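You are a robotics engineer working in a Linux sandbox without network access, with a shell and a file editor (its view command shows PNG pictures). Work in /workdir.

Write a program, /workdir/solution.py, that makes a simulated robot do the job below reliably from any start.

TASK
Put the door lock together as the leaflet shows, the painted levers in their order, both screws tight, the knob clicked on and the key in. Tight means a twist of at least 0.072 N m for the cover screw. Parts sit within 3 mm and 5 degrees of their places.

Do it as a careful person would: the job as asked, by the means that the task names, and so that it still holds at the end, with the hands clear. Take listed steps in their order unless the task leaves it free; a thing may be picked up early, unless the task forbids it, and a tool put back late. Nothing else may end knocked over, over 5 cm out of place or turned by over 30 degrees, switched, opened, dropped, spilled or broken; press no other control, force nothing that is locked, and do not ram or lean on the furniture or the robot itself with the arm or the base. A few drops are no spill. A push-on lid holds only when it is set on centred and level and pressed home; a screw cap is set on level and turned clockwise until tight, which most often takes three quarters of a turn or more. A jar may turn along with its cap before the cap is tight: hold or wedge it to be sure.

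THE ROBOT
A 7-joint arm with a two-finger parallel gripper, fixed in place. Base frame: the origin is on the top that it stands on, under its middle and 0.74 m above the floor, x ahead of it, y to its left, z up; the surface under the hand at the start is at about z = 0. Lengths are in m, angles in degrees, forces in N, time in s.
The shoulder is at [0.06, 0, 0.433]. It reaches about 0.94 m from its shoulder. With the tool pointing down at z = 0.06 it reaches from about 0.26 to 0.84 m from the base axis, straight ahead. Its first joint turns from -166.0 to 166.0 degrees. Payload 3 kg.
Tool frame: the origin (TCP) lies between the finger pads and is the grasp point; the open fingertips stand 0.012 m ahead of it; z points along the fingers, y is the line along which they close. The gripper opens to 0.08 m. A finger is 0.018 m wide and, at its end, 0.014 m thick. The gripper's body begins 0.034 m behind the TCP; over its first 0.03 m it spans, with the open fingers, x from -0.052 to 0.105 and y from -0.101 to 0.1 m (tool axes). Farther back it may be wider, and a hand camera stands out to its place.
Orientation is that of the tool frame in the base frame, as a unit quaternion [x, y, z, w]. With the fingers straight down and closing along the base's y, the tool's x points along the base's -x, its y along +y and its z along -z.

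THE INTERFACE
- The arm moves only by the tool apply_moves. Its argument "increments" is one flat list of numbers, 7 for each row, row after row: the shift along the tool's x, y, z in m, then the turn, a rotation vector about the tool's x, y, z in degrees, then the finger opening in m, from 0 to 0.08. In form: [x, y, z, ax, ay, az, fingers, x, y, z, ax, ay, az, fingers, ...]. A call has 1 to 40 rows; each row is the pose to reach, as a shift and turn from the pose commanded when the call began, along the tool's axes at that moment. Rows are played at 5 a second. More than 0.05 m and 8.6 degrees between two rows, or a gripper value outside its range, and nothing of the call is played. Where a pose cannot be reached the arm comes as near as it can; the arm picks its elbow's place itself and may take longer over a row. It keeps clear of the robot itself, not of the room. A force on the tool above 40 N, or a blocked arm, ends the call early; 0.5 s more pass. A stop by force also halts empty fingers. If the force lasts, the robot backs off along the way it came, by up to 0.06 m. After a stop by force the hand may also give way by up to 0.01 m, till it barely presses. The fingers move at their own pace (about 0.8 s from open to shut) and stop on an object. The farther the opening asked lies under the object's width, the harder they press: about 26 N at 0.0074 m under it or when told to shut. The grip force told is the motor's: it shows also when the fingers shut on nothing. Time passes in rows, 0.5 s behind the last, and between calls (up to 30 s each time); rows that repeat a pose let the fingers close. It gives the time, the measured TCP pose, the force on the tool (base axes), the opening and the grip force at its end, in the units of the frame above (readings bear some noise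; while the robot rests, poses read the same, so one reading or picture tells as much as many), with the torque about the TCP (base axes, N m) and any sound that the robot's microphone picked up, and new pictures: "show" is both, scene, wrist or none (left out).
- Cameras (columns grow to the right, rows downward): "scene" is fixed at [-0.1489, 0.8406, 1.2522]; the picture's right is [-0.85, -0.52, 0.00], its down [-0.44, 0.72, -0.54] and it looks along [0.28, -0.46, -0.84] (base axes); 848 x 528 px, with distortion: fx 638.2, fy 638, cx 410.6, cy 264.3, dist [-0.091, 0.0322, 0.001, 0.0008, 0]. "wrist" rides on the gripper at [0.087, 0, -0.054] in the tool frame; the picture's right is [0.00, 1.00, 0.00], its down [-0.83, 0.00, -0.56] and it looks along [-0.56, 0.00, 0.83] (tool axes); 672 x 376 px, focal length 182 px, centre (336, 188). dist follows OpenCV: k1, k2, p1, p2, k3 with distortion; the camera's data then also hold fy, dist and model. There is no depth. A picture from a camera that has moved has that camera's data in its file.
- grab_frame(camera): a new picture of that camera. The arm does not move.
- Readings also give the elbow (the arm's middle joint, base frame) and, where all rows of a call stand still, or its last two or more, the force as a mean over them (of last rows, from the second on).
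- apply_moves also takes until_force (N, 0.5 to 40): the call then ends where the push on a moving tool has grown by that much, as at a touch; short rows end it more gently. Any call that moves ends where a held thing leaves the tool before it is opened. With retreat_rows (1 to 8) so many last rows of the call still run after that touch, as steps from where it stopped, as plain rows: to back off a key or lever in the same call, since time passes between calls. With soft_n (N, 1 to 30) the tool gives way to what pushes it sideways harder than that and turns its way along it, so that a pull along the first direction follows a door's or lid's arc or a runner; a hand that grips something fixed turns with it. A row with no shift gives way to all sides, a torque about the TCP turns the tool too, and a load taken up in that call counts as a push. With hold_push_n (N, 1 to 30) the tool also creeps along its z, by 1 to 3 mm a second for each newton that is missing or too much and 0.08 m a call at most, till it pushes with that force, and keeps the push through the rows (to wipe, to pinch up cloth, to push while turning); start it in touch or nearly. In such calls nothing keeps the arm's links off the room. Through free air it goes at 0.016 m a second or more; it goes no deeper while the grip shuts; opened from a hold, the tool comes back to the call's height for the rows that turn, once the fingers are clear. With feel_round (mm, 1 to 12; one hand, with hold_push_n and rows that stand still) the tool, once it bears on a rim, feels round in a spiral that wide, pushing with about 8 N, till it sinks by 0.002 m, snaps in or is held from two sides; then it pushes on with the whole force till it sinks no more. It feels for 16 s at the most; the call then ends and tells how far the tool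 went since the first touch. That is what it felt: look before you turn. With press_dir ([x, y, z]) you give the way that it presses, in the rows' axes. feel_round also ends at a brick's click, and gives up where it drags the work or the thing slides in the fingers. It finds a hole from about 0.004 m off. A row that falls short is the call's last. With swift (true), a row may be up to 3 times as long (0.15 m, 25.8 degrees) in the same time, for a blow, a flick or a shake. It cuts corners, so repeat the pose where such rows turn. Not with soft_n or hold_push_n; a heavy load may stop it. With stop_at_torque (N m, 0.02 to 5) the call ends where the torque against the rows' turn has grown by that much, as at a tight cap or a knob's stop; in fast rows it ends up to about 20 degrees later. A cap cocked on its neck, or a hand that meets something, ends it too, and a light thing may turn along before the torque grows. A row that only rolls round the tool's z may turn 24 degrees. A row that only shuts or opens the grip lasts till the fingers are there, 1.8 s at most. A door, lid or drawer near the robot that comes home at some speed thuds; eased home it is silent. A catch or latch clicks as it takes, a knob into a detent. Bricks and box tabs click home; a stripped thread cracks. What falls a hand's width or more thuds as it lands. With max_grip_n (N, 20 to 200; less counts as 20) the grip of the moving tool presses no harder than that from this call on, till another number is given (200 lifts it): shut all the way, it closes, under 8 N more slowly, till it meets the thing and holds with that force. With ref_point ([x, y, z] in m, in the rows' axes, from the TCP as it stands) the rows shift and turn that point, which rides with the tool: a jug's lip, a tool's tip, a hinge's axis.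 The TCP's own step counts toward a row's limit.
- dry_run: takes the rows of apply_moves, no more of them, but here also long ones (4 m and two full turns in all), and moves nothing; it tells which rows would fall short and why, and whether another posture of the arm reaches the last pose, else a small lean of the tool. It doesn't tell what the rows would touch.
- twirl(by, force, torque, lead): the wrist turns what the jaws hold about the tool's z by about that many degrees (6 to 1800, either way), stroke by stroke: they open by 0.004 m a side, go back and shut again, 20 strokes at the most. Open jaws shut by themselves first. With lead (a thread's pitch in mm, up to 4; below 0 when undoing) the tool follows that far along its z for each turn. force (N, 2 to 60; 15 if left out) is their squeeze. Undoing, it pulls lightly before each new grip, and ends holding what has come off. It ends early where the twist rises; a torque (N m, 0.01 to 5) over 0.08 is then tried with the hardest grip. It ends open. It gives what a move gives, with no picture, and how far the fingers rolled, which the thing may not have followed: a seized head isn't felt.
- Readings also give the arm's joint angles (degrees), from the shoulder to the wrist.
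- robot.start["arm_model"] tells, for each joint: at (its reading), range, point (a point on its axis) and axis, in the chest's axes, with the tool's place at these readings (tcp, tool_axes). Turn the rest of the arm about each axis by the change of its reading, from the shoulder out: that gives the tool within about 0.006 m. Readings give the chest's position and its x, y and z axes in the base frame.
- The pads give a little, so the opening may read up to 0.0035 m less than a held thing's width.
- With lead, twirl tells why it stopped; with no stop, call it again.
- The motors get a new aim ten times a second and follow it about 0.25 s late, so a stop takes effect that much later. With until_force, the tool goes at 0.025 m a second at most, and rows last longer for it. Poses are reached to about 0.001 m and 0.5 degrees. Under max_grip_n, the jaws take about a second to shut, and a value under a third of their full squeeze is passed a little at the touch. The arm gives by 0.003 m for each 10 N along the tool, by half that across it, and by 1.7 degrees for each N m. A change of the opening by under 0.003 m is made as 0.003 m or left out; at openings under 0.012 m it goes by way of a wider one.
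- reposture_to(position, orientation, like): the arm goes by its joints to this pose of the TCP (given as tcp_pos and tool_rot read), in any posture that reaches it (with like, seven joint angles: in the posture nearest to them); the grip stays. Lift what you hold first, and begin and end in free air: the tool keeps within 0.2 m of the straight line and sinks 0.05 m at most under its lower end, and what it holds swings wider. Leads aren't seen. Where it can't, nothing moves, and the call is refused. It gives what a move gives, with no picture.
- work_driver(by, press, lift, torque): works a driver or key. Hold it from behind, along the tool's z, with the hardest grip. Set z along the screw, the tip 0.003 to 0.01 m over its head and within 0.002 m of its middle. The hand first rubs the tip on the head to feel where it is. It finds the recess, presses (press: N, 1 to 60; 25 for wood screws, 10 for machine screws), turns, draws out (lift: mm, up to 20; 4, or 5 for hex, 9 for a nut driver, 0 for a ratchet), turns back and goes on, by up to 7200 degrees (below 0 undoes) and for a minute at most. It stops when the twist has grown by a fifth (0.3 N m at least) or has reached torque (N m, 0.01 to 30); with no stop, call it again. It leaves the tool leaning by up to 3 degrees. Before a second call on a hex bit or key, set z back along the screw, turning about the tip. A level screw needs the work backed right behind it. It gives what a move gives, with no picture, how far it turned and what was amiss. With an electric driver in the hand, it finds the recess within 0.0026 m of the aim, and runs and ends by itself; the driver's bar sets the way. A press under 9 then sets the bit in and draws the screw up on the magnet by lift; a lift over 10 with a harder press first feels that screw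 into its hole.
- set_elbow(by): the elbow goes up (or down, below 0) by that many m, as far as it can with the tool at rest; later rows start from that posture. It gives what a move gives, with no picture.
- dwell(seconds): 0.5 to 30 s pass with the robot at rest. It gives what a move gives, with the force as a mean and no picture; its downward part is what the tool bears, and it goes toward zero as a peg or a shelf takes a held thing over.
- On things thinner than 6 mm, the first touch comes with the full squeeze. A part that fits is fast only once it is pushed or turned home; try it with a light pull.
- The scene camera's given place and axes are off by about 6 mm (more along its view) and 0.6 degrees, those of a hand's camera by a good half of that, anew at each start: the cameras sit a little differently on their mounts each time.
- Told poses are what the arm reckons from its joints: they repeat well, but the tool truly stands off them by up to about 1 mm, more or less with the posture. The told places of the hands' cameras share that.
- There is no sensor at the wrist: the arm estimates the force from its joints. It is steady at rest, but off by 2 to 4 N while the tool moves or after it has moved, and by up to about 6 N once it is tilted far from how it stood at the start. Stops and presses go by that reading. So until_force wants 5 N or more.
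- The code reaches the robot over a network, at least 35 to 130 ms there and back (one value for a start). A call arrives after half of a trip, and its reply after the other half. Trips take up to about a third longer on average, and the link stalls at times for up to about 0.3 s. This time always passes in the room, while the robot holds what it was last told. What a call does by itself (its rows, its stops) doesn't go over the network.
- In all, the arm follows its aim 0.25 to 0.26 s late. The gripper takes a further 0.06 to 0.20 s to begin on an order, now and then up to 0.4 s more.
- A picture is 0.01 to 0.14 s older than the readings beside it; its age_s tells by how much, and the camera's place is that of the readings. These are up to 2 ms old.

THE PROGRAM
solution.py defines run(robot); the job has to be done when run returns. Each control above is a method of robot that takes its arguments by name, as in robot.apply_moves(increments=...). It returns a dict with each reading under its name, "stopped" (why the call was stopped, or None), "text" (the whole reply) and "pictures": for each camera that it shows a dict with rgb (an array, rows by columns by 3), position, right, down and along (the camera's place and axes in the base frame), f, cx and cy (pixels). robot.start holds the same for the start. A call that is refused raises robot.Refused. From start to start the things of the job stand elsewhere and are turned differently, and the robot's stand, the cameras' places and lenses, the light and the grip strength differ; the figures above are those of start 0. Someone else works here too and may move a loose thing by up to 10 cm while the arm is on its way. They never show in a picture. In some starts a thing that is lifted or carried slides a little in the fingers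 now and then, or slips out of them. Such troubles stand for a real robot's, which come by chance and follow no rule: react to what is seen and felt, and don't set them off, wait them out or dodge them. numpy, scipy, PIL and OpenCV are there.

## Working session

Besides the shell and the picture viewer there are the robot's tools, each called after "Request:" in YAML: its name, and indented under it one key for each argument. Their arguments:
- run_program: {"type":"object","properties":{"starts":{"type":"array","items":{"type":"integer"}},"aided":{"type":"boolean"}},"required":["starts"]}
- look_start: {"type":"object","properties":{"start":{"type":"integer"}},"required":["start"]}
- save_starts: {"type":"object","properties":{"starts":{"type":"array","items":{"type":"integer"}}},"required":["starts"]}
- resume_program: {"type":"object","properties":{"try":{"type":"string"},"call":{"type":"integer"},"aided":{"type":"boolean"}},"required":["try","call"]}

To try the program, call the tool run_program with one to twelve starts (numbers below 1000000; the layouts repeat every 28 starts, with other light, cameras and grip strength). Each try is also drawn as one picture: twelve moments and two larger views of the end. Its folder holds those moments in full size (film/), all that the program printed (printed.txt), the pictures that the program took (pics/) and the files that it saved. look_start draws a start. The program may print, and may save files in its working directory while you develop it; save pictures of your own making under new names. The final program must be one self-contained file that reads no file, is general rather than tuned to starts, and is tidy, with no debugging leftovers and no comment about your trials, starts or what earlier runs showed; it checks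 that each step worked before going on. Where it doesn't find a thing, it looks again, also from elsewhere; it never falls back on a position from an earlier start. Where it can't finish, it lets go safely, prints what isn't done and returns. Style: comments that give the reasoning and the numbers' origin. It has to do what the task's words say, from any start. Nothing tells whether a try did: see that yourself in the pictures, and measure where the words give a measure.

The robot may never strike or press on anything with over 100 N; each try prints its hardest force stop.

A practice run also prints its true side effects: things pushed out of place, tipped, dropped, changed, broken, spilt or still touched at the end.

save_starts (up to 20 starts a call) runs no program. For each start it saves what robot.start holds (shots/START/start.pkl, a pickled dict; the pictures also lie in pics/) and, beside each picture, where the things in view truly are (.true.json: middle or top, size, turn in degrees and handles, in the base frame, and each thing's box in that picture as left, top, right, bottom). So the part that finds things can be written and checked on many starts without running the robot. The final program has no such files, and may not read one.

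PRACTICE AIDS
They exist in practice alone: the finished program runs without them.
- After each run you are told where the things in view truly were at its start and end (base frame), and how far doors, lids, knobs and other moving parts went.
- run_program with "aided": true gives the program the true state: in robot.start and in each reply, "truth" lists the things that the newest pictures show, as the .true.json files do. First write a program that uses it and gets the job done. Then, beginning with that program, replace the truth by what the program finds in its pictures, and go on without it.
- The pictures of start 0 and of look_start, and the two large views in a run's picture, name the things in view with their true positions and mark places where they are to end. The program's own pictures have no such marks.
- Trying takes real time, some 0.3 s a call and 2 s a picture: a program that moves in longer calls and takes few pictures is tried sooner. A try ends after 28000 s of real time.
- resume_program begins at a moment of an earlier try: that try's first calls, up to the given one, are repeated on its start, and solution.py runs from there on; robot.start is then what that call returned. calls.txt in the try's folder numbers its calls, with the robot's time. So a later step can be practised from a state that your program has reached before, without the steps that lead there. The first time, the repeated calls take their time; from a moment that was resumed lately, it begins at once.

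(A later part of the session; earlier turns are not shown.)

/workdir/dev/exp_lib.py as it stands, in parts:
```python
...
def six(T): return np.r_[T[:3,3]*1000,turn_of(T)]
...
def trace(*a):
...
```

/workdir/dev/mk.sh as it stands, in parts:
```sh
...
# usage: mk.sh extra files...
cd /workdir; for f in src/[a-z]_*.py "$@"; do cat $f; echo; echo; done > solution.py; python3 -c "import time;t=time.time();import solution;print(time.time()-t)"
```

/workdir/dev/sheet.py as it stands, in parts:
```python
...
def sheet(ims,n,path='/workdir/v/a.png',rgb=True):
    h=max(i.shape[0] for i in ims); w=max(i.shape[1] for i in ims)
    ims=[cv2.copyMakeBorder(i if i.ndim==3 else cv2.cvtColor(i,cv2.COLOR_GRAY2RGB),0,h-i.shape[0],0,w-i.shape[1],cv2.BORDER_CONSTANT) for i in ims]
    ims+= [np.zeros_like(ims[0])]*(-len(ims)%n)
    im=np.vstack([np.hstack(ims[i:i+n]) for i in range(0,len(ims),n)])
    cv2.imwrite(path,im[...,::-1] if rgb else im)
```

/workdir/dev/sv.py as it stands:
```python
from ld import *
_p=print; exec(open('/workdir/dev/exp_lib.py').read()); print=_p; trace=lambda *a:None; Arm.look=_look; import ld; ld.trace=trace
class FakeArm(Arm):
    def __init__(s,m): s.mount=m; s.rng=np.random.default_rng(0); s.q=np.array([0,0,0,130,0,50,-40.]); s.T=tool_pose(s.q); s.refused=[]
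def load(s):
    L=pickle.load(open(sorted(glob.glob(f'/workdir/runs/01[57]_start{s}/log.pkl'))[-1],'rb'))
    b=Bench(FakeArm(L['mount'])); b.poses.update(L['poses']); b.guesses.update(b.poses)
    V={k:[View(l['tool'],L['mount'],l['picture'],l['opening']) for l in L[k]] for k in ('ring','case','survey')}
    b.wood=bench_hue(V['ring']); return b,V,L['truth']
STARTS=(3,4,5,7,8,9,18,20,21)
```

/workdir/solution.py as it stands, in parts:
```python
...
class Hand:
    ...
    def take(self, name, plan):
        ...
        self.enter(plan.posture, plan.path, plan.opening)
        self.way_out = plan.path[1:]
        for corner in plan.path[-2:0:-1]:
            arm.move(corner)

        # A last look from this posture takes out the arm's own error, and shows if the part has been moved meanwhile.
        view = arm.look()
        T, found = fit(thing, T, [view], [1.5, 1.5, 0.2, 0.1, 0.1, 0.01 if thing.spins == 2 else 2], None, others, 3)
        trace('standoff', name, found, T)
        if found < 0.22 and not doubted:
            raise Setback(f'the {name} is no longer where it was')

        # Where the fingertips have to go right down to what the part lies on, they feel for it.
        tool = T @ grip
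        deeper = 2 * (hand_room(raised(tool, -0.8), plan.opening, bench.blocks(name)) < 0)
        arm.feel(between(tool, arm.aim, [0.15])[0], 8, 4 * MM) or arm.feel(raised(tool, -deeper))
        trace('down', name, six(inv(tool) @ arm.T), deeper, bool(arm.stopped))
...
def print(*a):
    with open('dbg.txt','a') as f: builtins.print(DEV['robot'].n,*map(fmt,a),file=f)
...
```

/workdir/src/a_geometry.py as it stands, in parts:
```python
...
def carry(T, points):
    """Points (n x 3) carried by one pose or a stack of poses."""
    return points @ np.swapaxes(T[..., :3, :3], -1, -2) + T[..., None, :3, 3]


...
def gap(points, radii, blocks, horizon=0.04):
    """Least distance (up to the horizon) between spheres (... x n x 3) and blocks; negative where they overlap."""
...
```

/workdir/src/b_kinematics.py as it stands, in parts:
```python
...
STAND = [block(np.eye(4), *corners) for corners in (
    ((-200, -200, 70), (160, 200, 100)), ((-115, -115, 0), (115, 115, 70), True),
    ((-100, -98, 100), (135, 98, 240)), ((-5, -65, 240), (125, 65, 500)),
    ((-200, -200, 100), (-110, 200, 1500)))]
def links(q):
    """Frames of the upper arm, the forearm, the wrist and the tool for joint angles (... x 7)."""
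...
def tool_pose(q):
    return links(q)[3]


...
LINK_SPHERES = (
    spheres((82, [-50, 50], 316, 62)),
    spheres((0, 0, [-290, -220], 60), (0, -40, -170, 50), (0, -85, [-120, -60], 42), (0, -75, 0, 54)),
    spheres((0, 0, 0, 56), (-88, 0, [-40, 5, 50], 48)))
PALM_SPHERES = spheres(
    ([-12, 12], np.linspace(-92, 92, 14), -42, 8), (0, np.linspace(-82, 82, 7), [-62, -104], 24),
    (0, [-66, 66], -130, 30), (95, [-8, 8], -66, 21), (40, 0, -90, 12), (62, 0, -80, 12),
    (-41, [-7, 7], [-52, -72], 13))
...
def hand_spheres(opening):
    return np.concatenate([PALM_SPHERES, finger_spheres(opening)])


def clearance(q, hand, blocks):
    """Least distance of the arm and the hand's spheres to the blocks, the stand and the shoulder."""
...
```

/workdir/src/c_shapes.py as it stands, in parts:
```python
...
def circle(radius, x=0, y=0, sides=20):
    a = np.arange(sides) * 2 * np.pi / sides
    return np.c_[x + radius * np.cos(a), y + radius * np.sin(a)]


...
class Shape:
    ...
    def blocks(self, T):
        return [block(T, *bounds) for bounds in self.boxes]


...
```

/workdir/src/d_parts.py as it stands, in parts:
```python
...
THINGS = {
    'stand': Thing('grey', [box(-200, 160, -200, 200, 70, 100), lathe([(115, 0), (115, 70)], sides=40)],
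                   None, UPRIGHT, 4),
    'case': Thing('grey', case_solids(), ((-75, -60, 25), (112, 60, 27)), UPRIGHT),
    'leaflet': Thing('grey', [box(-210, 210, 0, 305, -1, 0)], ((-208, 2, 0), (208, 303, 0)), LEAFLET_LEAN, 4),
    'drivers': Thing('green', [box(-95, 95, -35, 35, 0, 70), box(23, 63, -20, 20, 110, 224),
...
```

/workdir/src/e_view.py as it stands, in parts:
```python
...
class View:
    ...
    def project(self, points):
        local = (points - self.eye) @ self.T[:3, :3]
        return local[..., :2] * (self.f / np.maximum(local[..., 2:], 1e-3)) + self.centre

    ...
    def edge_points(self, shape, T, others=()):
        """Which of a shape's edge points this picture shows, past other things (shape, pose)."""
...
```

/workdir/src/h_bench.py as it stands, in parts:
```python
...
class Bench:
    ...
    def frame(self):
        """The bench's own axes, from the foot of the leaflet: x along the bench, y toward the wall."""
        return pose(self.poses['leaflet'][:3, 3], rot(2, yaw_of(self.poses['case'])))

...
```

```bash
cd /workdir; cat > dev/sm.py <<'E'
import sys,re,glob
# usage: sm.py RUN [starts]  : only the unusual lines
run=sys.argv[1]
for d in sorted(glob.glob(f'/workdir/runs/{run}_start*'),key=lambda d:int(d.split('start')[1])):
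    if len(sys.argv)>2 and d.split('start')[1] not in sys.argv[2:]: continue
    s=int(d.split('start')[1]); print('==',s,'layout',s%28); last=''; tb=0; prev=None; rep=0
    try: lines=open(d+'/dbg.txt').read().splitlines()
    except FileNotFoundError: continue
    for l in lines:
        w=l.split()
        if len(w)<2 or not w[0].isdigit():
            if re.match(r'\w*(Error|Interrupt|Refused|Setback)',l): print('   ',loc,l[:150])
            if 'solution.py' in l: loc=l.split('line')[1]
            continue
        tag=w[1]; m=re.search(r'vs \[(.*)\]',l); v=[abs(float(x)) for x in m.group(1).split()] if m else []
        bad=bool(v) and (max(v[:3])>2.2 or max(v[3:])>3)
        nums=[float(x) for x in re.findall(r'(?<= )-?\d+\.?\d*(?= |$)',re.sub(r'\[.*?\]|\(.*?\)','',l))]
        show=bad
        if tag=='survey': l=l.split()[0]+' survey '+' '.join(f'{a}:{b}' for a,b in re.findall(r"'([\w ]+)': (-?[\d.]+)",l) if float(b)<.8); show=len(l.split())>2
        elif tag=='FITTED': last=l
        elif tag=='inspect': show|=nums[1]<.72 or nums[0]<3
        elif tag=='plan': show=nums[0]>30 or '[] True' not in l
        elif tag=='standoff': show|=nums[0]<.4
        elif tag=='down': x=[abs(float(t)) for t in re.search(r'\[(.*?)\]',l).group(1).split()]; show=max(x)>1.8
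        elif tag=='shut': show=abs(nums[0]-nums[1])>1.8
        elif tag=='held': show|=nums[0]<.35
        elif tag=='watch': x=[abs(float(t)) for t in re.search(r'\[(.*?)\]',l).group(1).split()]; show|=max(x)>1.2 or nums[1]<.35
        elif tag=='sight': x=[abs(float(t)) for t in re.search(r'\[(.*?)\]',l).group(1).split()]; show=max(x)>1.8 or nums[0]<.4
        elif tag=='peck': show|='(0, 0)' not in l or nums[1]-nums[0]>1.8
        elif tag=='check': show|=nums[0]<.4 or nums[1]>.7
        else: show=True
        if show:
            key=(tag,w[2] if len(w)>2 else '')
            rep=rep+1 if tag in('watch','peck','sight') and prev and prev[0] in('watch','peck','sight') and key[1]==prev[1] else 0; prev=key
            if rep<4: print(l[:170])
    print(last)
E
python3 dev/sm.py 018 1 12 17
```

```text
== 1 layout 1
131 follower: the arm refused a move (it found no way there; nothing moved).
170 peck follower (0, 0) 0.0 4.35 True vs [-0.8 0.6 0.2 0 0.3]
173 felt follower 2.55 False vs [0.6 0.2 0.4 -1.9 -10.7]
174 watch follower 0.55 0.68 [1.8 0 -1.5 0.1 -6.2 -0.2] vs [2.2 -0.3 0.7 -1.5 -5.6]
177 watch follower 0.68 0.68 [0 0 0 0 0 0] vs [2 -0.4 1 -1.1 -4.9]
179 peck follower (0.8, 0) 0.0 5.42 True vs [2.8 0 1.1 -1.1 -4.9]
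182 felt follower 1.43 False vs [1.9 0.3 1.1 -2.6 0.1]
183 watch follower 0.48 0.72 [1.5 -0.1 -1.3 0.1 5 -0.7] vs [3.2 -0.3 2.7 -1.9 5.1]
186 watch follower 0.64 0.64 [-0.3 0 0 0 0.1 -0.4] vs [3.3 -0.2 1.3 -1.7 -1.8]
188 peck follower (-0.8, 0) 0.0 6.37 True vs [2.8 0.1 2.1 -1.8 -1.7]
191 felt follower 2.36 False vs [2.7 -0.3 1 -4.9 -4.6]
192 watch follower 0.55 0.68 [-5.7 0.1 2.6 0 3.5 0] vs [-3.2 -0.6 -1.5 -4.8 -1.1]
198 check follower 0.78 1.33 [0.6 -0.1 0 0 0.1 4.7] vs [-0.5 -0.1 -0.2 -1.3 0.1]
285 plan latch bolt 2.22 8.0 22.0 [] False [2.8 2 17 0 0 180]
335 peck red lever (0, 0) 0.5 2.4 True vs [-0.5 -0.1 0.2 0.3 -0.5]
446 green lever: the part slipped out of the fingers.
455 plan green lever 32.44 26.3 40.3 ['knob'] True [38 -1.1 10 0 0 0]
462 plan knob 4.1 33.0 47.0 [] False [0 0 39 0 0 0]
553 orange lever: the arm refused a move (it found no way there; nothing moved).
561 While freeing the hand: the hand did not arrive (stopped in row 3: the arm was blocked (forearm on something outside); the commanded pose is now the measured one).
565 While freeing the hand: the hand did not arrive (stopped in row 3: the arm was blocked (forearm on something outside); the commanded pose is now the measured one).
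569 While freeing the hand: the hand did not arrive (stopped in row 3: the arm was blocked (forearm on something outside); the commanded pose is now the measured one).
641 watch snib 0.55 0.73 [-3 0.1 3.2 0.1 -0.6 0] vs [1.6 1.1 -2.4 -0.2 -0.5]
652 peck snib (0, 0) 0.0 18.91 True vs [-0.7 1.7 -2.2 -0.3 -0.7]
653 watch snib 0.69 0.69 [0.1 0 0 0 0 0.2] vs [-0.8 1.2 -2.3 -0.5 -0.8]
658 peck snib (0.8, 0) 0.0 18.61 True vs [-1.4 1.6 -1.1 -0.2 -0.8]
671 Traceback (most recent call last):
     2168, in late KeyboardInterrupt: watchdog
612 FITTED orange lever t=1395 cpu=82 sim=946 mem=249
== 12 layout 12
104 survey knob:0.78
114 inspect follower 3 0.7 vs [-0.3 -0.3 0.7 0.4 0]
116 follower: the arm refused a move (it found no way there; nothing moved).
178 deadbolt: the arm refused a move (it found no way there; nothing moved).
216 watch deadbolt 0.34 0.86 [0.1 0 2.5 0.2 -0.8 0.2] vs [-0.4 0.6 1.1 -0.3 -0.2]
220 peck deadbolt (0, 0) 0.0 18.4 True vs [0 0.3 1 -0.3 -1.9]
226 peck deadbolt (0.8, 0) 0.0 19.27 True vs [-0.1 0.3 0.8 -0.1 -1.8]
232 peck deadbolt (-0.8, 0) 0.0 4.72 True vs [-0.8 0.3 1.2 -0.6 -1.8]
327 watch blue lever 0.35 0.76 [2 0 3 0 1.6 -0.1] vs [-0.5 -0.1 0.4 0.2 -0.4]
356 plan latch bolt 2.39 8.0 22.0 [] False [2.8 2 17 0 0 0]
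412 peck yellow lever (0, 0) 0.0 2.32 True vs [-0.1 0.1 0.7 0.3 -0.9]
418 peck yellow lever (0.8, 0) 0.0 7.1 True vs [-0.3 -0.6 0.5 0.3 -2.8]
419 watch yellow lever 0.42 0.71 [0.2 0 -0.5 0 3.2 0] vs [-0.4 0.1 0.9 0.1 0.2]
422 watch yellow lever 0.39 0.67 [-1.1 -0.1 4.4 0 0.8 -0.2] vs [-0.9 -0.4 -0.9 0.3 -1.4]
582 check spring 0.32 3.14 [0.1 -6.3 0 0 0 179.9] vs [-5.5 0.9 -0.4 -0.1 0]
642 plan cover 20.13 0.0 0.0 [] None [65 20.4 111.9 0 0 -128]
648 touch cover [0.3 0.1 -0.4 -0.1 0 0.1] True
649 dragged cover [-0.9 -0.6 -0.3 0 -0.1 0] None vs [0.9 -3.4 -0.6 0 0]
654 Traceback (most recent call last):
     2168, in late KeyboardInterrupt: watchdog
625 FITTED latch bolt t=1445 cpu=83 sim=957 mem=241
== 17 layout 17
153 standoff follower 0.04 vs [-16.7 -64.7 0.7 -11.2 0]
153 follower: the follower is no longer where it was.
162 inspect follower 3 0.44 vs [-59.5 -75.7 1.9 45.1 129.1]
298 peck blue lever (0, 0) 0.0 2.24 True vs [-0.2 0.3 0 -0.1 0.1]
304 peck blue lever (0.8, 0) 0.0 2.43 True vs [-0.3 0.6 0.1 -0.6 0.4]
310 peck blue lever (-0.8, 0) 0.0 2.02 True vs [0 -0.4 0.9 -0.1 0.1]
316 peck blue lever (0, 0.8) 0.0 1.94 True vs [0.1 -0.1 1 -0.2 0.1]
356 yellow lever: the part slipped out of the fingers.
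388 watch yellow lever 0.53 0.8 [0.1 0 1.9 0.1 4.5 -0.4] vs [0.1 1.2 0.5 0.3 0.6]
418 plan latch bolt 3.87 8.0 22.0 [] False [-15.6 2 17.8 0 0.7 0]
499 watch orange lever 0.56 0.75 [-1 0 2.9 0 1.1 -0.1] vs [0.5 -0.4 0.1 -0.2 -1]
570 watch spring 0.45 0.75 [-9 0 1.5 0 3.6 -0.1] vs [-4.9 -3.7 -6.4 0.8 0]
576 watch spring 0.77 0.77 [0 0 0 0 0 0.1] vs [0.7 -6.1 -6 1 0]
578 watch spring 0.69 0.69 [0 0 0 0 0 -0.1] vs [0.2 -6.4 -5.8 1.1 0]
580 peck spring (0, 0) 4.5 10.36 True vs [0.2 -7.2 -5.4 1.1 0]
623 check spring 0.6 0.49 [-0.7 0.7 -0.1 0 0 0.4] vs [-0.2 2.9 -0.8 1.3 0]
658 peck latch bolt (0, 0) 0.0 20.53 True vs [-0.5 0.1 0.7 -1 0.2]
664 peck latch bolt (0.8, 0) 0.0 13.95 True vs [-0.1 0.4 -0.1 -0.8 -0.6]
666 Traceback (most recent call last):
     2168, in late KeyboardInterrupt: watchdog
623 FITTED spring t=1421 cpu=80 sim=967 mem=262
```

```bash
cd /workdir; grep -B1 -A0 REFUSED runs/018_start*/trace.txt | cut -c10-330; sed -n '/^551 /,/^573 /p' runs/018_start1/trace.txt | cut -c1-260
```

```text
start1/trace.txt-35 1.9s reposture_to {'position': [0.524, 0.008, 0.328], 'like': [52, -16, -56, 152, -112, 20, 19]} -> t=57.7 p=[0.5241, 0.0076, 0.3282] F=[0.9, 1.5, -1.8] w=0.08 q=[49, -15, -54, 152, -112, 18, 20]  
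start1/trace.txt:REFUSED reposture_to {'position': [0.291, 0.03, 0.197], 'like': [66, -59, -90, 171, -69, 64, 67]} it found no way there; nothing moved

start1/trace.txt-101 1.9s apply_moves {'increments': (1, [0.0, 0.0, 0.0, 0.0, 0.0, -0.0, 80.0]), 'show': 'wrist'} -> t=177.9 p=[0.2349, 0.138, 0.2334] F=[2.4, 0.7, 0.0] w=0.08 q=[-51, -22, 75, 161, -137, -32, 110]  
start1/trace.txt:REFUSED reposture_to {'position': [0.158, 0.336, 0.223], 'like': [-14, -8, 72, 165, -83, -10, 108]} it found no way there; nothing moved

start1/trace.txt-131 3.4s reposture_to {'position': [0.232, 0.33, 0.138], 'like': [46, 21, 0, 150, -96, -6, 0]} -> t=251.3 p=[0.2326, 0.3303, 0.1388] F=[0.8, 0.6, -2.1] w=0.0202 q=[43, 21, 3, 150, -96, -4, 1]  
start1/trace.txt:REFUSED reposture_to {'position': [0.33, 0.17, 0.141], 'like': [51, 26, -27, 140, -146, -20, -6]} it found no way there; nothing moved

start1/trace.txt-553 2.5s reposture_to {'position': [0.359, 0.399, 0.109], 'like': [59, 32, -12, 133, -73, 4, -151]} -> t=862.3 p=[0.3592, 0.3987, 0.1084] F=[-0.5, 1.9, 0.6] w=0.027 q=[57, 32, -10, 133, -74, 4, -150]  
start1/trace.txt:REFUSED reposture_to {'position': [0.3, 0.193, 0.142], 'like': [72, 27, -46, 148, -119, -23, -119]} it found no way there; nothing moved

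start12/trace.txt-116 2.0s reposture_to {'position': [0.056, 0.251, 0.143], 'like': [94, 17, 5, 152, -20, 56, -4]} -> t=241.2 p=[0.056, 0.2513, 0.1429] F=[0.9, -0.3, -2.5] w=0.0797 q=[94, 17, 5, 152, -20, 56, -4]  
start12/trace.txt:REFUSED reposture_to {'position': [0.056, 0.251, 0.112], 'like': [94, 23, 4, 150, -22, 52, -1]} it found no way there; nothing moved

start12/trace.txt-178 4.2s reposture_to {'position': [0.309, 0.326, 0.137], 'like': [54, 21, -11, 148, -80, 1, -97]} -> t=327.2 p=[0.3082, 0.3259, 0.1368] F=[1.2, 1.0, -3.7] w=0.0356 q=[52, 20, -9, 148, -79, 1, -98]  
start12/trace.txt:REFUSED reposture_to {'position': [0.3, 0.109, 0.142], 'like': [43, 20, -30, 152, -136, -14, -28]} it found no way there; nothing moved

start17/trace.txt-55 1.6s reposture_to {'position': [0.421, 0.022, 0.185], 'like': [57, 9, -42, 156, -63, 37, 29]} -> t=97.0 p=[0.4204, 0.0224, 0.1855] F=[-2.7, 3.3, -0.6] w=0.08 q=[56, 9, -41, 156, -63, 37, 29]  
start17/trace.txt:REFUSED reposture_to {'position': [0.363, -0.041, 0.165], 'like': [58, 7, -58, 166, -106, 27, 34]} it found no way there; nothing moved
551 2.0s apply_moves {'increments': (1, [0.0, 0.0, 0.0, 0.0, -0.0, 0.0, 0.0]), 'show': 'wrist'} -> t=859.5 p=[0.2656, 0.544, 0.112] F=[-1.9, 1.3, -3.1] w=0.027 q=[48, 40, 20, 117, -28, 28, -181]  
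552 1.3s reposture_to {'position': [0.265, 0.544, 0.142], 'like': [46, 36, 22, 118, -26, 30, -183]} -> t=860.5 p=[0.2655, 0.5438, 0.1426] F=[0.5, 0.7, -2.9] w=0.027 q=[44, 37, 24, 118, -29, 31, -181]  
553 2.5s reposture_to {'position': [0.359, 0.399, 0.109], 'like': [59, 32, -12, 133, -73, 4, -151]} -> t=862.3 p=[0.3592, 0.3987, 0.1084] F=[-0.5, 1.9, 0.6] w=0.027 q=[57, 32, -10, 133, -74, 4, -150]  
REFUSED reposture_to {'position': [0.3, 0.193, 0.142], 'like': [72, 27, -46, 148, -119, -23, -119]} it found no way there; nothing moved
554 3.0s reposture_to {'position': [0.41, 0.24, 0.13], 'like': [17, 22, 12, 144, -86, 17, -162]} -> t=864.9 p=[0.4101, 0.2395, 0.1301] F=[0.9, 2.0, -0.5] w=0.027 q=[16, 22, 12, 144, -86, 17, -162]  
555 2.2s reposture_to {'position': [0.417, 0.07, 0.159], 'like': [-24, 12, 34, 156, -97, 30, -174]} -> t=866.8 p=[0.4168, 0.069, 0.1587] F=[-0.3, 3.8, -0.4] w=0.027 q=[-25, 12, 35, 156, -97, 30, -174]  
556 1.9s reposture_to {'position': [0.354, -0.102, 0.179], 'like': [-64, 2, 56, 168, -109, 42, -185]} -> t=868.6 p=[0.3544, -0.1023, 0.179] F=[-0.7, 2.7, -0.2] w=0.027 q=[-58, 2, 51, 168, -109, 42, -185]  
557 1.7s reposture_to {'position': [0.228, -0.293, 0.179], 'like': [-63, 6, 17, 161, -92, 46, -151]} -> t=870.4 p=[0.2274, -0.2931, 0.1797] F=[0.2, 2.8, -0.9] w=0.027 q=[-64, 6, 17, 162, -92, 46, -151]  
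558 2.0s reposture_to {'position': [-0.023, -0.356, 0.193], 'like': [-63, 10, -22, 155, -75, 50, -117]} -> t=872.2 p=[-0.0228, -0.3561, 0.1935] F=[1.1, 0.6, -1.4] w=0.027 q=[-62, 10, -23, 155, -76, 50, -117]  
559 2.8s reposture_to {'position': [0.614, -0.274, 0.098], 'like': [-37, 44, 10, 109, -16, 28, -150]} -> t=875.2 p=[0.6133, -0.274, 0.0982] F=[0.0, -0.7, -0.8] w=0.027 q=[-37, 44, 10, 109, -16, 28, -150]  
560 0.2s dry_run {'increments': (2, [-1.1, -0.3, 86.0, -0.0, 0.0, -0.0, 0.0])} -> every row is in reach
561 1.8s apply_moves {'increments': (3, [-0.8, -0.2, 63.0, -0.0, 0.0, -0.0, 0.0])} -> t=876.5 p=[0.6154, -0.2755, 0.0643] F=[-0.5, 2.0, 0.3] w=0.027 q=[-36, 49, 9, 106, -17, 26, -150] stopped in row 3: the arm was blocked (forearm on something outside); the co
562 2.1s apply_moves {'increments': (5, [-1.7, -0.1, -33.9, 0.0, -0.2, -0.2, 0.0])} -> t=878.8 p=[0.6135, -0.2728, 0.0973] F=[0.6, 1.2, -0.4] w=0.027 q=[-38, 44, 11, 109, -16, 28, -150]  
563 0.8s reposture_to {'position': [0.614, -0.274, 0.098], 'like': [-37, 44, 10, 109, -16, 28, -150]} -> t=879.6 p=[0.614, -0.2738, 0.0983] F=[1.3, 0.8, -0.8] w=0.027 q=[-37, 44, 11, 109, -17, 28, -150]  
564 0.2s dry_run {'increments': (2, [-1.1, -0.3, 86.0, -0.0, 0.0, -0.0, 0.0])} -> every row is in reach
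565 1.9s apply_moves {'increments': (3, [-0.8, -0.2, 63.0, -0.0, 0.0, -0.0, 0.0])} -> t=880.8 p=[0.616, -0.2748, 0.066] F=[-0.8, 1.3, -1.9] w=0.027 q=[-36, 49, 9, 106, -18, 26, -149] stopped in row 3: the arm was blocked (forearm on something outside); the com
566 2.0s apply_moves {'increments': (5, [-1.7, 0.8, -32.2, 0.0, -0.2, -0.2, 0.0])} -> t=882.4 p=[0.6131, -0.2739, 0.0971] F=[-0.4, 0.1, -2.5] w=0.027 q=[-38, 44, 11, 108, -17, 28, -150]  
567 0.8s reposture_to {'position': [0.614, -0.274, 0.098], 'like': [-37, 44, 10, 109, -16, 28, -150]} -> t=883.2 p=[0.6145, -0.274, 0.0981] F=[-0.8, -0.3, -1.7] w=0.027 q=[-38, 44, 11, 108, -17, 29, -150]  
568 0.2s dry_run {'increments': (2, [-1.1, -0.3, 86.0, -0.0, 0.0, -0.0, 0.0])} -> every row is in reach
569 1.5s apply_moves {'increments': (3, [-0.8, -0.2, 63.0, -0.0, 0.0, -0.0, 0.0])} -> t=884.5 p=[0.6151, -0.2742, 0.0656] F=[0.1, -0.9, -1.1] w=0.027 q=[-37, 49, 10, 106, -18, 26, -149] stopped in row 3: the arm was blocked (forearm on something outside); the 
570 2.6s apply_moves {'increments': (17, [-0.5, -0.2, 65.6, 0.0, 0.0, -0.0, 0.0]), 'until_force': 6} -> t=885.7 p=[0.6216, -0.2765, 0.0662] F=[0.5, 1.0, -0.8] w=0.027 q=[-37, 49, 10, 105, -18, 26, -149] stopped in row 4: the arm was blocked (forearm on somethi
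571 1.3s apply_moves {'increments': (3, [0.0, -0.0, 0.0, 0.0, 0.0, -0.0, 30.7])} -> t=886.9 p=[0.6218, -0.2765, 0.0665] F=[0.5, 1.1, -0.3] w=0.0311 q=[-37, 49, 10, 105, -18, 26, -149]  
572 0.6s apply_moves {'increments': (1, [-6.2, 3.0, 0.5, -0.2, -0.9, -0.3, 30.7])} -> t=887.7 p=[0.6161, -0.2739, 0.0656] F=[1.3, 1.0, 0.1] w=0.0311 q=[-37, 49, 10, 106, -18, 27, -149]  
573 1.0s reposture_to {'position': [0.57, -0.308, 0.116], 'like': [-39, 39, 7, 115, -9, 27, -157]} -> t=888.8 p=[0.5698, -0.3082, 0.1162] F=[1.7, 0.3, -0.8] w=0.0311 q=[-40, 39, 8, 115, -11, 27, -156]  
```

```bash
cd /workdir; python3 - <<'E'
import re,collections
t=collections.defaultdict(list)
for l in open('runs/018_start10/trace.txt'):
    m=re.match(r'\d+ ([\d.]+)s (\w+) (.*?) ->',l)
    if m:
        k=m.group(2)+(' show' if 'show' in m.group(3) else ' feel' if 'until' in m.group(3) else '')
        t[k].append(float(m.group(1)))
for k,v in t.items(): print(k,len(v),round(sum(v)),round(sum(v)/len(v),2))
E
grep dry_run runs/018_start*/trace.txt | sed 's/.*->//' | cut -c1-250 | sed 's/[0-9.]\+/N/g' | sort | uniq -c
```

```text
apply_moves 168 336 2.0
reposture_to 251 557 2.22
apply_moves show 182 378 2.07
dry_run 26 9 0.35
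apply_moves feel 42 118 2.8
    104  every row is in reach
```

```bash
cd /workdir; cat dev/sheet.py; cat > dev/lg.py <<'E'
from sv import *
def logs(run,s):
    out=[]
    with open(f'/workdir/runs/{run}_start{s}/log.pkl','rb') as f:
        while True:
            try: out.append(pickle.load(f))
            except (EOFError,pickle.UnpicklingError): return out
def view_of(l):
    return View(l['tool'],l['mount'],dict(rgb=cv2.imdecode(l['png'],1),f=l['f'],cx=l['c'][0],cy=l['c'][1]),l['opening'])
def look_at(L,n): return [l for l in L if l['tag']=='look' and l['n']<=n][-1]
def est_at(L,n): return [l for l in L if l['tag']!='look' and l['n']<=n][-1]
def crop(v,S,T,size=380,pad=25,over=True,text='',others=()):
    uv=v.project(carry(T,S.corners)); c=(uv.min(0)+uv.max(0))/2; h=int((uv.max(0)-uv.min(0)).max()/2+pad); sc=size/(2*h)
    im=cv2.warpAffine(v.rgb,np.array([[sc,0,size/2-sc*c[0]],[0,sc,size/2-sc*c[1]]]),(size,size),flags=cv2.INTER_CUBIC)
    im=((im/max(im.max(),1))**.7*255).astype(np.uint8)
    if over:
        for p in (v.project(carry(T,S.points[v.edge_points(S,T,others)]))-c)*sc+size/2: cv2.circle(im,tuple((p*16).astype(int)),10,(255,0,255),-1,cv2.LINE_AA,4)
    cv2.putText(im,text,(3,14),0,.5,(0,255,0)); return im
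if __name__=='__main__':
    ims=[]; run=sys.argv[1]
    for a in sys.argv[2:]:
        s,ns=a.split(':'); L=logs(run,s)
        for n in ns.split(','):
            over=not n.endswith('-'); n=int(n.rstrip('-')); e=est_at(L,n); ims.append(crop(view_of(look_at(L,n)),THINGS[e['name']],e['T'],over=over,text=f"{s}:{n} {e['tag']}"))
    sheet(ims,4)
E
grep -E "spring|snib" runs/018_start17/dbg.txt | tail -32 | cut -c1-120;  grep snib runs/018_start1/dbg.txt | tail -n +2| cut -c1-120
```

```text
import cv2,numpy as np
def sheet(ims,n,path='/workdir/v/a.png',rgb=True):
    h=max(i.shape[0] for i in ims); w=max(i.shape[1] for i in ims)
    ims=[cv2.copyMakeBorder(i if i.ndim==3 else cv2.cvtColor(i,cv2.COLOR_GRAY2RGB),0,h-i.shape[0],0,w-i.shape[1],cv2.BORDER_CONSTANT) for i in ims]
    ims+= [np.zeros_like(ims[0])]*(-len(ims)%n)
    im=np.vstack([np.hstack(ims[i:i+n]) for i in range(0,len(ims),n)])
    cv2.imwrite(path,im[...,::-1] if rgb else im)
551 FITTED snib t=1281 cpu=77 sim=872 mem=262
558 inspect spring 3 0.88 vs [1.3 0.5 -1.3 0.9 0]
558 plan spring 22.29 13.2 22.2 [] True [-12.4 0 11.9 0 15 0]
563 standoff spring 0.64 vs [1.4 1.5 -1.3 0.5 0]
565 down spring [0.1 0 -0.1 0 -0.1 0] 2 True
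567 shut spring 12.5 13.2 45.0
567 held spring 0.63 vs [1.5 0.9 -1.3 1.8 0]
570 watch spring 0.45 0.75 [-9 0 1.5 0 3.6 -0.1] vs [-4.9 -3.7 -6.4 0.8 0]
576 watch spring 0.77 0.77 [0 0 0 0 0 0.1] vs [0.7 -6.1 -6 1 0]
578 watch spring 0.69 0.69 [0 0 0 0 0 -0.1] vs [0.2 -6.4 -5.8 1.1 0]
580 peck spring (0, 0) 4.5 10.36 True vs [0.2 -7.2 -5.4 1.1 0]
581 watch spring 0.79 0.79 [0 0 0 0 0 -0.1] vs [0.5 -6.8 -5.7 1.1 0]
584 watch spring 0.72 0.72 [0 0 0 0 0 -0.1] vs [0.4 -6.5 -5.9 1.3 0]
586 peck spring (0.8, 0) 4.5 10.11 True vs [0.2 -6.5 -5.7 1.7 0]
587 watch spring 0.78 0.78 [0 0 0 0 0 0] vs [0.1 -6.1 -5.9 1.6 0]
590 watch spring 0.71 0.71 [0 0 0 0 0 -0.3] vs [0.3 -5.8 -6.1 1.9 0]
592 peck spring (-0.8, 0) 4.0 10.24 True vs [0.7 -6.7 -5.5 1.4 0]
593 watch spring 0.78 0.78 [0 0 0 0 0 0] vs [0.5 -6.5 -5.6 1.4 0]
596 watch spring 0.73 0.73 [0 0 0 0 0 -0.1] vs [0.7 -6.8 -5.9 2 0]
598 peck spring (0, 0.8) 4.5 10.41 True vs [0.3 -7.2 -5.2 2 0]
599 watch spring 0.73 0.73 [0 0 0 0 0 0] vs [0.6 -7 -5.6 2.1 0]
602 watch spring 0.75 0.75 [0 0 0 0 0 -0.1] vs [1 -5.9 -5.5 2.1 0]
604 peck spring (0, -0.8) 4.0 10.39 True vs [0.7 -6.7 -5.6 1.6 0]
605 watch spring 0.75 0.75 [0 0 0 0 0 0] vs [0.6 -6.4 -6 1.6 0]
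608 watch spring 0.72 0.72 [0 0 0 0 0 -0.1] vs [0.3 -6.2 -5.6 1.2 0]
610 peck spring (1.6, 0) 4.5 10.24 True vs [0.1 -6.9 -5.6 1.8 0]
611 watch spring 0.77 0.77 [0 0 0 0 0 -0.1] vs [0.1 -6 -6.1 1.8 0]
614 watch spring 0.7 0.7 [0 0 0 0 0 0] vs [0.7 -6.6 -5.7 1.3 0]
616 peck spring (-1.6, 0) 4.0 10.35 True vs [0.6 -7 -5.4 1.8 0]
617 watch spring 0.77 0.77 [0 0 0 0 0 0] vs [0.5 -6.7 -5.6 1.8 0]
623 check spring 0.6 0.49 [-0.7 0.7 -0.1 0 0 0.4] vs [-0.2 2.9 -0.8 1.3 0]
623 FITTED spring t=1421 cpu=80 sim=967 mem=262
629 inspect snib 3 0.95 vs [-1 -0.2 -0.4 -0.7 0]
629 plan snib 2.9 24.6 38.6 [] True [0 0 18 0 0 180]
634 standoff snib 0.77 vs [-1.7 -0.7 -0.4 0.1 0]
636 down snib [-0.7 0.8 -0.6 0.3 -0.2 0.5] 0 False
638 shut snib 24.2 24.6 30.7
638 held snib 0.7 vs [-0.9 -0.3 -0.4 -0.2 0]
641 watch snib 0.55 0.73 [-3 0.1 3.2 0.1 -0.6 0] vs [1.6 1.1 -2.4 -0.2 -0.5]
648 watch snib 0.72 0.72 [0.1 0.1 0 0 0 -0.2] vs [-0.8 1.9 -1.4 0.3 -0.8]
650 watch snib 0.72 0.72 [0 0.1 0 0 0 -0.2] vs [-1.1 1.6 -1.8 0.6 -0.7]
652 peck snib (0, 0) 0.0 18.91 True vs [-0.7 1.7 -2.2 -0.3 -0.7]
653 watch snib 0.69 0.69 [0.1 0 0 0 0 0.2] vs [-0.8 1.2 -2.3 -0.5 -0.8]
656 watch snib 0.71 0.71 [0 0 0 0 0 -0.2] vs [-0.7 2.1 -2.1 0.2 -1.7]
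658 peck snib (0.8, 0) 0.0 18.61 True vs [-1.4 1.6 -1.1 -0.2 -0.8]
659 watch snib 0.7 0.7 [0 0 0 0 0 -0.1] vs [-1.2 1.3 -1.4 -0.2 -0.8]
662 watch snib 0.72 0.72 [0 0 0 0 0 0] vs [-1.4 1.8 -1.8 0.3 -1.7]
664 peck snib (-0.8, 0) 0.0 17.64 True vs [-1.4 1.9 -1.3 -0.2 -0.7]
665 watch snib 0.69 0.69 [0 0 0 0 0 0] vs [-0.7 1.2 -2.2 -0.1 -0.8]
668 watch snib 0.73 0.73 [0 -0.1 0 0 0 0.3] vs [-0.3 1.6 -2.4 -0.1 -0.9]
670 peck snib (0, 0.8) 0.0 18.81 True vs [-1.1 2.1 -1.2 -0.1 -0.9]
671 watch snib 0.69 0.69 [0 0 0 0 0 0] vs [-1.1 1.6 -1.6 0 -0.9]
```

```bash
cd /workdir/dev; timeout 100 python3 lg.py 018 10:639,642,648-,648 17:567,570-,570,576- 1:638,641-,641,650
```

```text
(no output)
```

View /workdir/v/a.png

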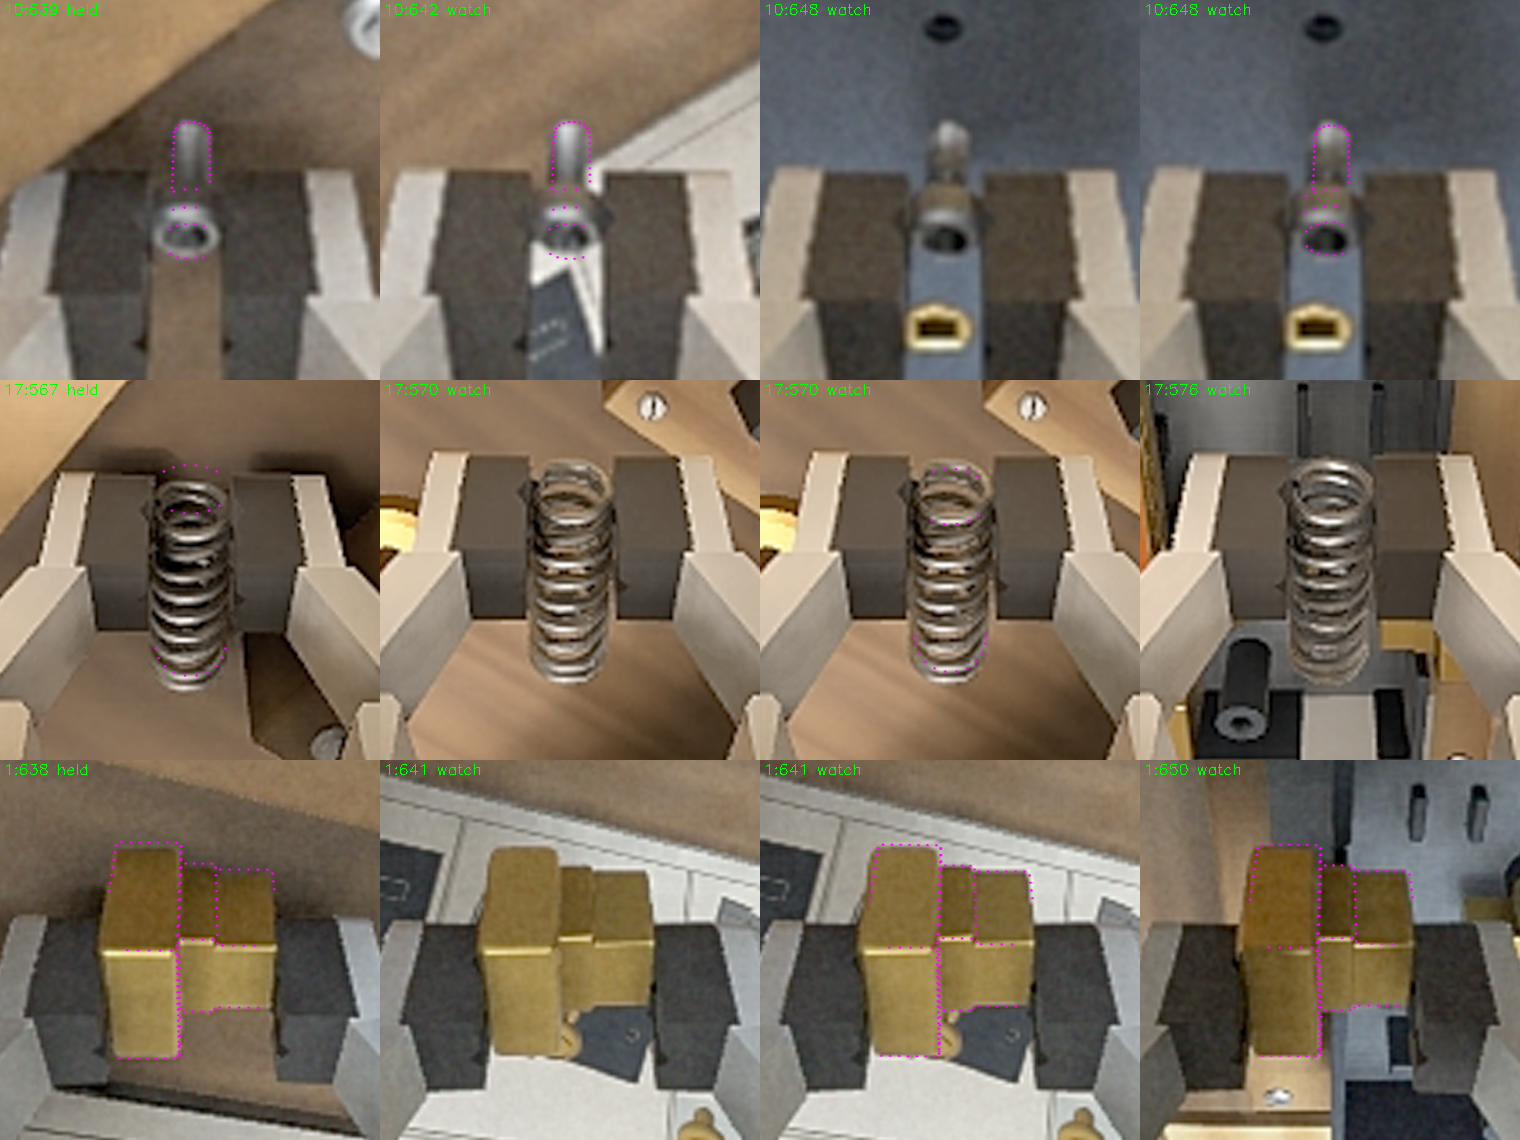

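```bash
cd /workdir/dev; ls ../runs/018_start1/film; cat > rf.py <<'E'
from lg import *
import re,ast
L=logs('018',1); l=look_at(L,551); b=Bench(FakeArm(l['mount'])); b.poses=l['poses']; b.guesses=dict(b.poses)
q=np.array([-36,49,9,106,-17,26,-150.])
print({k:six(b.poses[k]) for k in ('drivers','leaflet')}, six(b.frame()), clearance(q,PALM_SPHERES,b.blocks()))
for T,s in zip(links(q),LINK_SPHERES): print(np.c_[carry(T,s[:,:3]),s[:,3]]*1000)
ok=[];bad=[]
for f in glob.glob('/workdir/runs/01[5-9]_start*/trace.txt'):
    last=None
    for t in open(f):
        m=re.search(r"'like': (\[.*?\])",t)
        if m and last is not None: (bad if t.startswith('REF') else ok).append((last,ast.literal_eval(m.group(1))))
        m=re.search(r" q=(\[.*?\])",t)
        if m: last=ast.literal_eval(m.group(1))
ok=np.array(ok,float);bad=np.array(bad,float); print(len(ok),len(bad))
def feats(q):
    T=tool_pose(q); h=hand_spheres(.08)
    return np.c_[gap(carry(T,h[:,:3]),h[:,3],STAND,.2)*1e3,T[:,2,3]*1e3,np.min([gap(carry(A,s[:,:3]),s[:,3],STAND,.3) for A,s in zip(links(q),LINK_SPHERES)][1:],0)*1e3]
np.set_printoptions(precision=0)
for (a,c),f in zip(bad,feats(bad[:,1])):
    d=np.abs(ok[:,1]-c)[:,:6].max(1); print(c,c-a,f,'nearest ok',ok[d.argmin(),1])
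E
timeout 100 python3 rf.py
```

```text
00_0s.png
01_43s.png
02_82s.png
03_108s.png
04_152s.png
05_246s.png
06_347s.png
07_477s.png
08_657s.png
09_769s.png
10_899s.png
11_1029s.png
{'drivers': array([512.5, -97.7,   0.3,  -0. ,  -0. , -93.1]), 'leaflet': array([511. , 256.3,   1.6,  46.4, -47.2, -81.5])} [511.  256.3   1.6   0.    0.  -89.9] 0.02334734582901001
[[ 278.6 -204.   573.3   62. ]
 [ 328.3 -118.1  585.1   62. ]]
[[ 406.1 -213.6  529.5   60. ]
 [ 435.7 -222.2  466.7   60. ]
 [ 446.8 -267.   422.3   50. ]
 [ 456.5 -316.6  378.    42. ]
 [ 482.  -323.9  324.1   42. ]
 [ 509.9 -321.6  270.2   54. ]]
[[ 529.  -249.   269.3   56. ]
 [ 614.1 -271.   309.6   48. ]
 [ 614.1 -271.5  264.6   48. ]
 [ 614.1 -272.   219.6   48. ]]
1570 12
[  52.   31.   63.  152.  -67.   30. -101.] [-13.   9.  57.   6. -24.  33.  51.] [ 46. 161.  39.] nearest ok [  44.   19.   67.  158.  -51.   22. -117.]
[ -39.    6.   92.  163. -112.   25.  -25.] [-27. -16.   6.   3. -35.  -9.  29.] [ 98. 194. 105.] nearest ok [ -64.   36.   75.  155.  -82.   50. -109.]
[  58.    7.  -58.  166. -106.   27.   34.] [  2.  -2. -17.  10. -43. -10.   5.] [ 97. 163. 115.] nearest ok [  52.  -16.  -56.  152. -112.   20.   19.]
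[ 66. -59. -90. 171. -69.  64.  67.] [ 17. -44. -36.  19.  43.  46.  47.] [ 71. 198.  93.] nearest ok [ 59. -60. -64. 156. -65.  92.  46.]
[-14.  -8.  72. 165. -83. -10. 108.] [37. 14. -3.  4. 54. 22. -2.] [137. 221. 106.] nearest ok [ -12.   16.   53.  157. -108.   10.  -94.]
[  51.   26.  -27.  140. -146.  -20.   -6.] [  8.   5. -30. -10. -50. -16.  -7.] [145. 140. 166.] nearest ok [  55.   23.  -28.  141. -150.  -21.  -77.]
[  72.   27.  -46.  148. -119.  -23. -119.] [ 15.  -5. -36.  15. -45. -27.  31.] [ 91. 145. 150.] nearest ok [  56.    7.  -36.  132. -137.  -14.   21.]
[-83.  52.  83. 169. -74.  60.  51.] [ 17. -13. -33.  -1. -24. -20.   7.] [ 39. 168.  98.] nearest ok [ -64.   36.   75.  155.  -82.   50. -109.]
[-28.  64.  92. 166. -66.  68.  73.] [-52.  28.  33.  12. -16.   8.  49.] [100. 219. 113.] nearest ok [ -35.   53.  100.  157.  -65.   61. -195.]
[ 94.  23.   4. 150. -22.  52.  -1.] [ 0.  6. -1. -2. -2. -4.  3.] [ 19. 112. 103.] nearest ok [ 94.  17.   5. 152. -20.  56.  -4.]
[  43.   20.  -30.  152. -136.  -14.  -28.] [ -9.   0. -21.   4. -57. -15.  70.] [113. 141. 128.] nearest ok [  42.   20.  -29.  152. -136.  -14.  -28.]
[-102.   15.   58.  167. -100.   18.  -64.] [-41.   0.  30.   3. -50.   8.  27.] [ 78. 147.  93.] nearest ok [-116.  -11.   32.  161. -100.   -1.  -69.]
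```

```bash
cd /workdir/dev; cat >> rf.py <<'E'
def dip(p):
    f=np.linspace(0,1,21)[:,None,None]; z=tool_pose(p[:,0]+f*(p[:,1]-p[:,0]))[...,2,3]; return (np.minimum(z[0],z[-1])-z.min(0))*1e3
print('dip bad',dip(bad),'ok',np.sort(dip(ok))[-12:])
f=feats(ok[:,1]); print('stand gap ok',np.sort(f[:,0])[:15])
o=ok[ok[:,1,3]>162,1]; print(sorted((int(a),int(b)) for a,b in o[:,3:5]))
E
timeout 100 python3 rf.py | tail -4; python3 -c "
import cv2
a=cv2.imread('/workdir/runs/018_start1/film/10_899s.png'); print(a.shape); cv2.imwrite('/workdir/v/a.png',a)"
```

```text
[-102.   15.   58.  167. -100.   18.  -64.] [-41.   0.  30.   3. -50.   8.  27.] [ 78. 147.  93.] nearest ok [-116.  -11.   32.  161. -100.   -1.  -69.]
dip bad [29.  0.  0.  0.  0.  4.  0.  0.  0.  0.  5.  0.] ok [23. 26. 26. 26. 30. 32. 32. 35. 37. 40. 50. 54.]
stand gap ok [13. 16. 22. 28. 28. 28. 29. 29. 30. 30. 32. 33. 33. 33. 34.]
[(163, -87), (163, -63), (163, -58), (163, -12), (163, -2), (163, 108), (164, -152), (164, -151), (164, -52), (164, -12), (164, -9), (164, -7), (164, 17), (164, 49), (164, 154), (164, 157), (164, 159), (165, -107), (165, -58), (165, -57), (165, -55), (165, -55), (165, -54), (165, -54), (165, -23), (165, -7), (165, -2), (165, 46), (165, 53), (166, -56), (166, -55), (166, -53), (166, -53), (166, -53), (166, -36), (166, -19), (166, -2), (166, 9), (166, 12), (166, 68), (166, 112), (167, -125), (167, -55), (167, -6), (167, 3), (167, 161), (168, -149), (168, -109), (168, -66), (168, -11), (168, 129), (169, -135), (169, -61), (169, 9), (170, -64), (170, -60), (170, -60), (170, -59), (170, -59), (170, -49), (170, -6), (171, -59), (171, -57), (172, -46), (172, -2), (172, 10), (172, 21)]
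(400, 640, 3)
```

View /workdir/v/a.png

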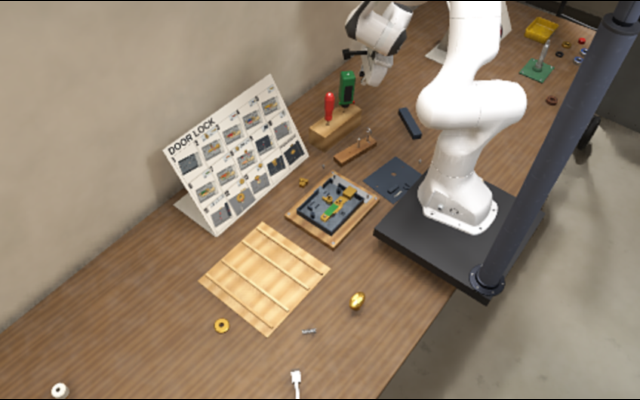

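```bash
cd /workdir; ls shots | tr '\n' ' '; ls shots/1 shots/1/pics; python3 - <<'E'
import json,glob,collections
c=collections.Counter()
for f in glob.glob('shots/*/pics/*scene.true.json'):
    d=json.load(open(f)); d=d if isinstance(d,list) else d.get('things',d)
    for t in d: c[t['name']]+=1
print(c); print([t for t in d if t['name']in('leaflet','tool block')])
E
cat dev/cam.py
```

```text
0 1 10 11 12 13 14 15 16 17 18 19 2 20 21 22 23 24 25 26 27 28 29 3 30 31 4 5 56 57 6 7 8 9 shots/1:
pics
start.pkl

shots/1/pics:
000_scene.json
000_scene.png
000_scene.true.json
000_wrist.json
000_wrist.png
000_wrist.true.json
Counter({'deadbolt': 34, 'blue-painted lock lever': 34, 'green-painted lock lever': 34, 'orange-painted lock lever': 34, 'latch bolt': 34, 'lock cover': 34, 'bolt keep': 34, 'follower': 34, 'snib': 34, 'square spindle': 34, 'door key': 34, 'knob rose': 34, 'red-painted lock lever': 33, 'yellow-painted lock lever': 33, 'latch spring': 33, 'cover screw': 26, 'oval door knob': 10, 'electric cross screwdriver': 1})
[]
import numpy as np, cv2, json, pickle
class Cam:
    def __init__(s,d,rgb=None):
        s.p=np.array(d['position'],float)
        s.R=np.array([d['right'],d['down'],d['along']],float)
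        u,_,vt=np.linalg.svd(s.R); s.R=u@vt
        s.f=d['f']; s.fy=d.get('fy',d['f']); s.cx=d['cx']; s.cy=d['cy']
        s.dist=np.array(d.get('dist',[0]*5),float)
        s.K=np.array([[s.f,0,s.cx],[0,s.fy,s.cy],[0,0,1]])
        s.rgb=d.get('rgb',rgb)
    def proj(s,P):
        P=np.asarray(P,float); q=(P-s.p)@s.R.T
        x=q[...,0]/q[...,2]; y=q[...,1]/q[...,2]
        k1,k2,p1,p2,k3=s.dist; r2=x*x+y*y; g=1+k1*r2+k2*r2*r2+k3*r2**3
        xd=x*g+2*p1*x*y+p2*(r2+2*x*x); yd=y*g+p1*(r2+2*y*y)+2*p2*x*y
        return np.stack([s.f*xd+s.cx,s.fy*yd+s.cy],-1)
    def ray(s,uv):
        uv=np.asarray(uv,float); sh=uv.shape
        n=cv2.undistortPoints(uv.reshape(-1,1,2),s.K,s.dist).reshape(-1,2)
        d=np.c_[n,np.ones(len(n))]@s.R
        return (d/np.linalg.norm(d,axis=1)[:,None]).reshape(sh[:-1]+(3,))
    def hit(s,uv,z=0):
        d=s.ray(uv); return s.p+d*((z-s.p[2])/d[...,2])[...,None]
def load(path):
    return Cam(json.load(open(path[:-4]+'.json')),cv2.imread(path)[...,::-1].copy())
def tri(cs,uvs):
    A=np.zeros((3,3));b=np.zeros(3)
    for c,uv in zip(cs,uvs):
        d=c.ray(uv); M=np.eye(3)-np.outer(d,d); A+=M; b+=M@c.p
    return np.linalg.solve(A,b)
```

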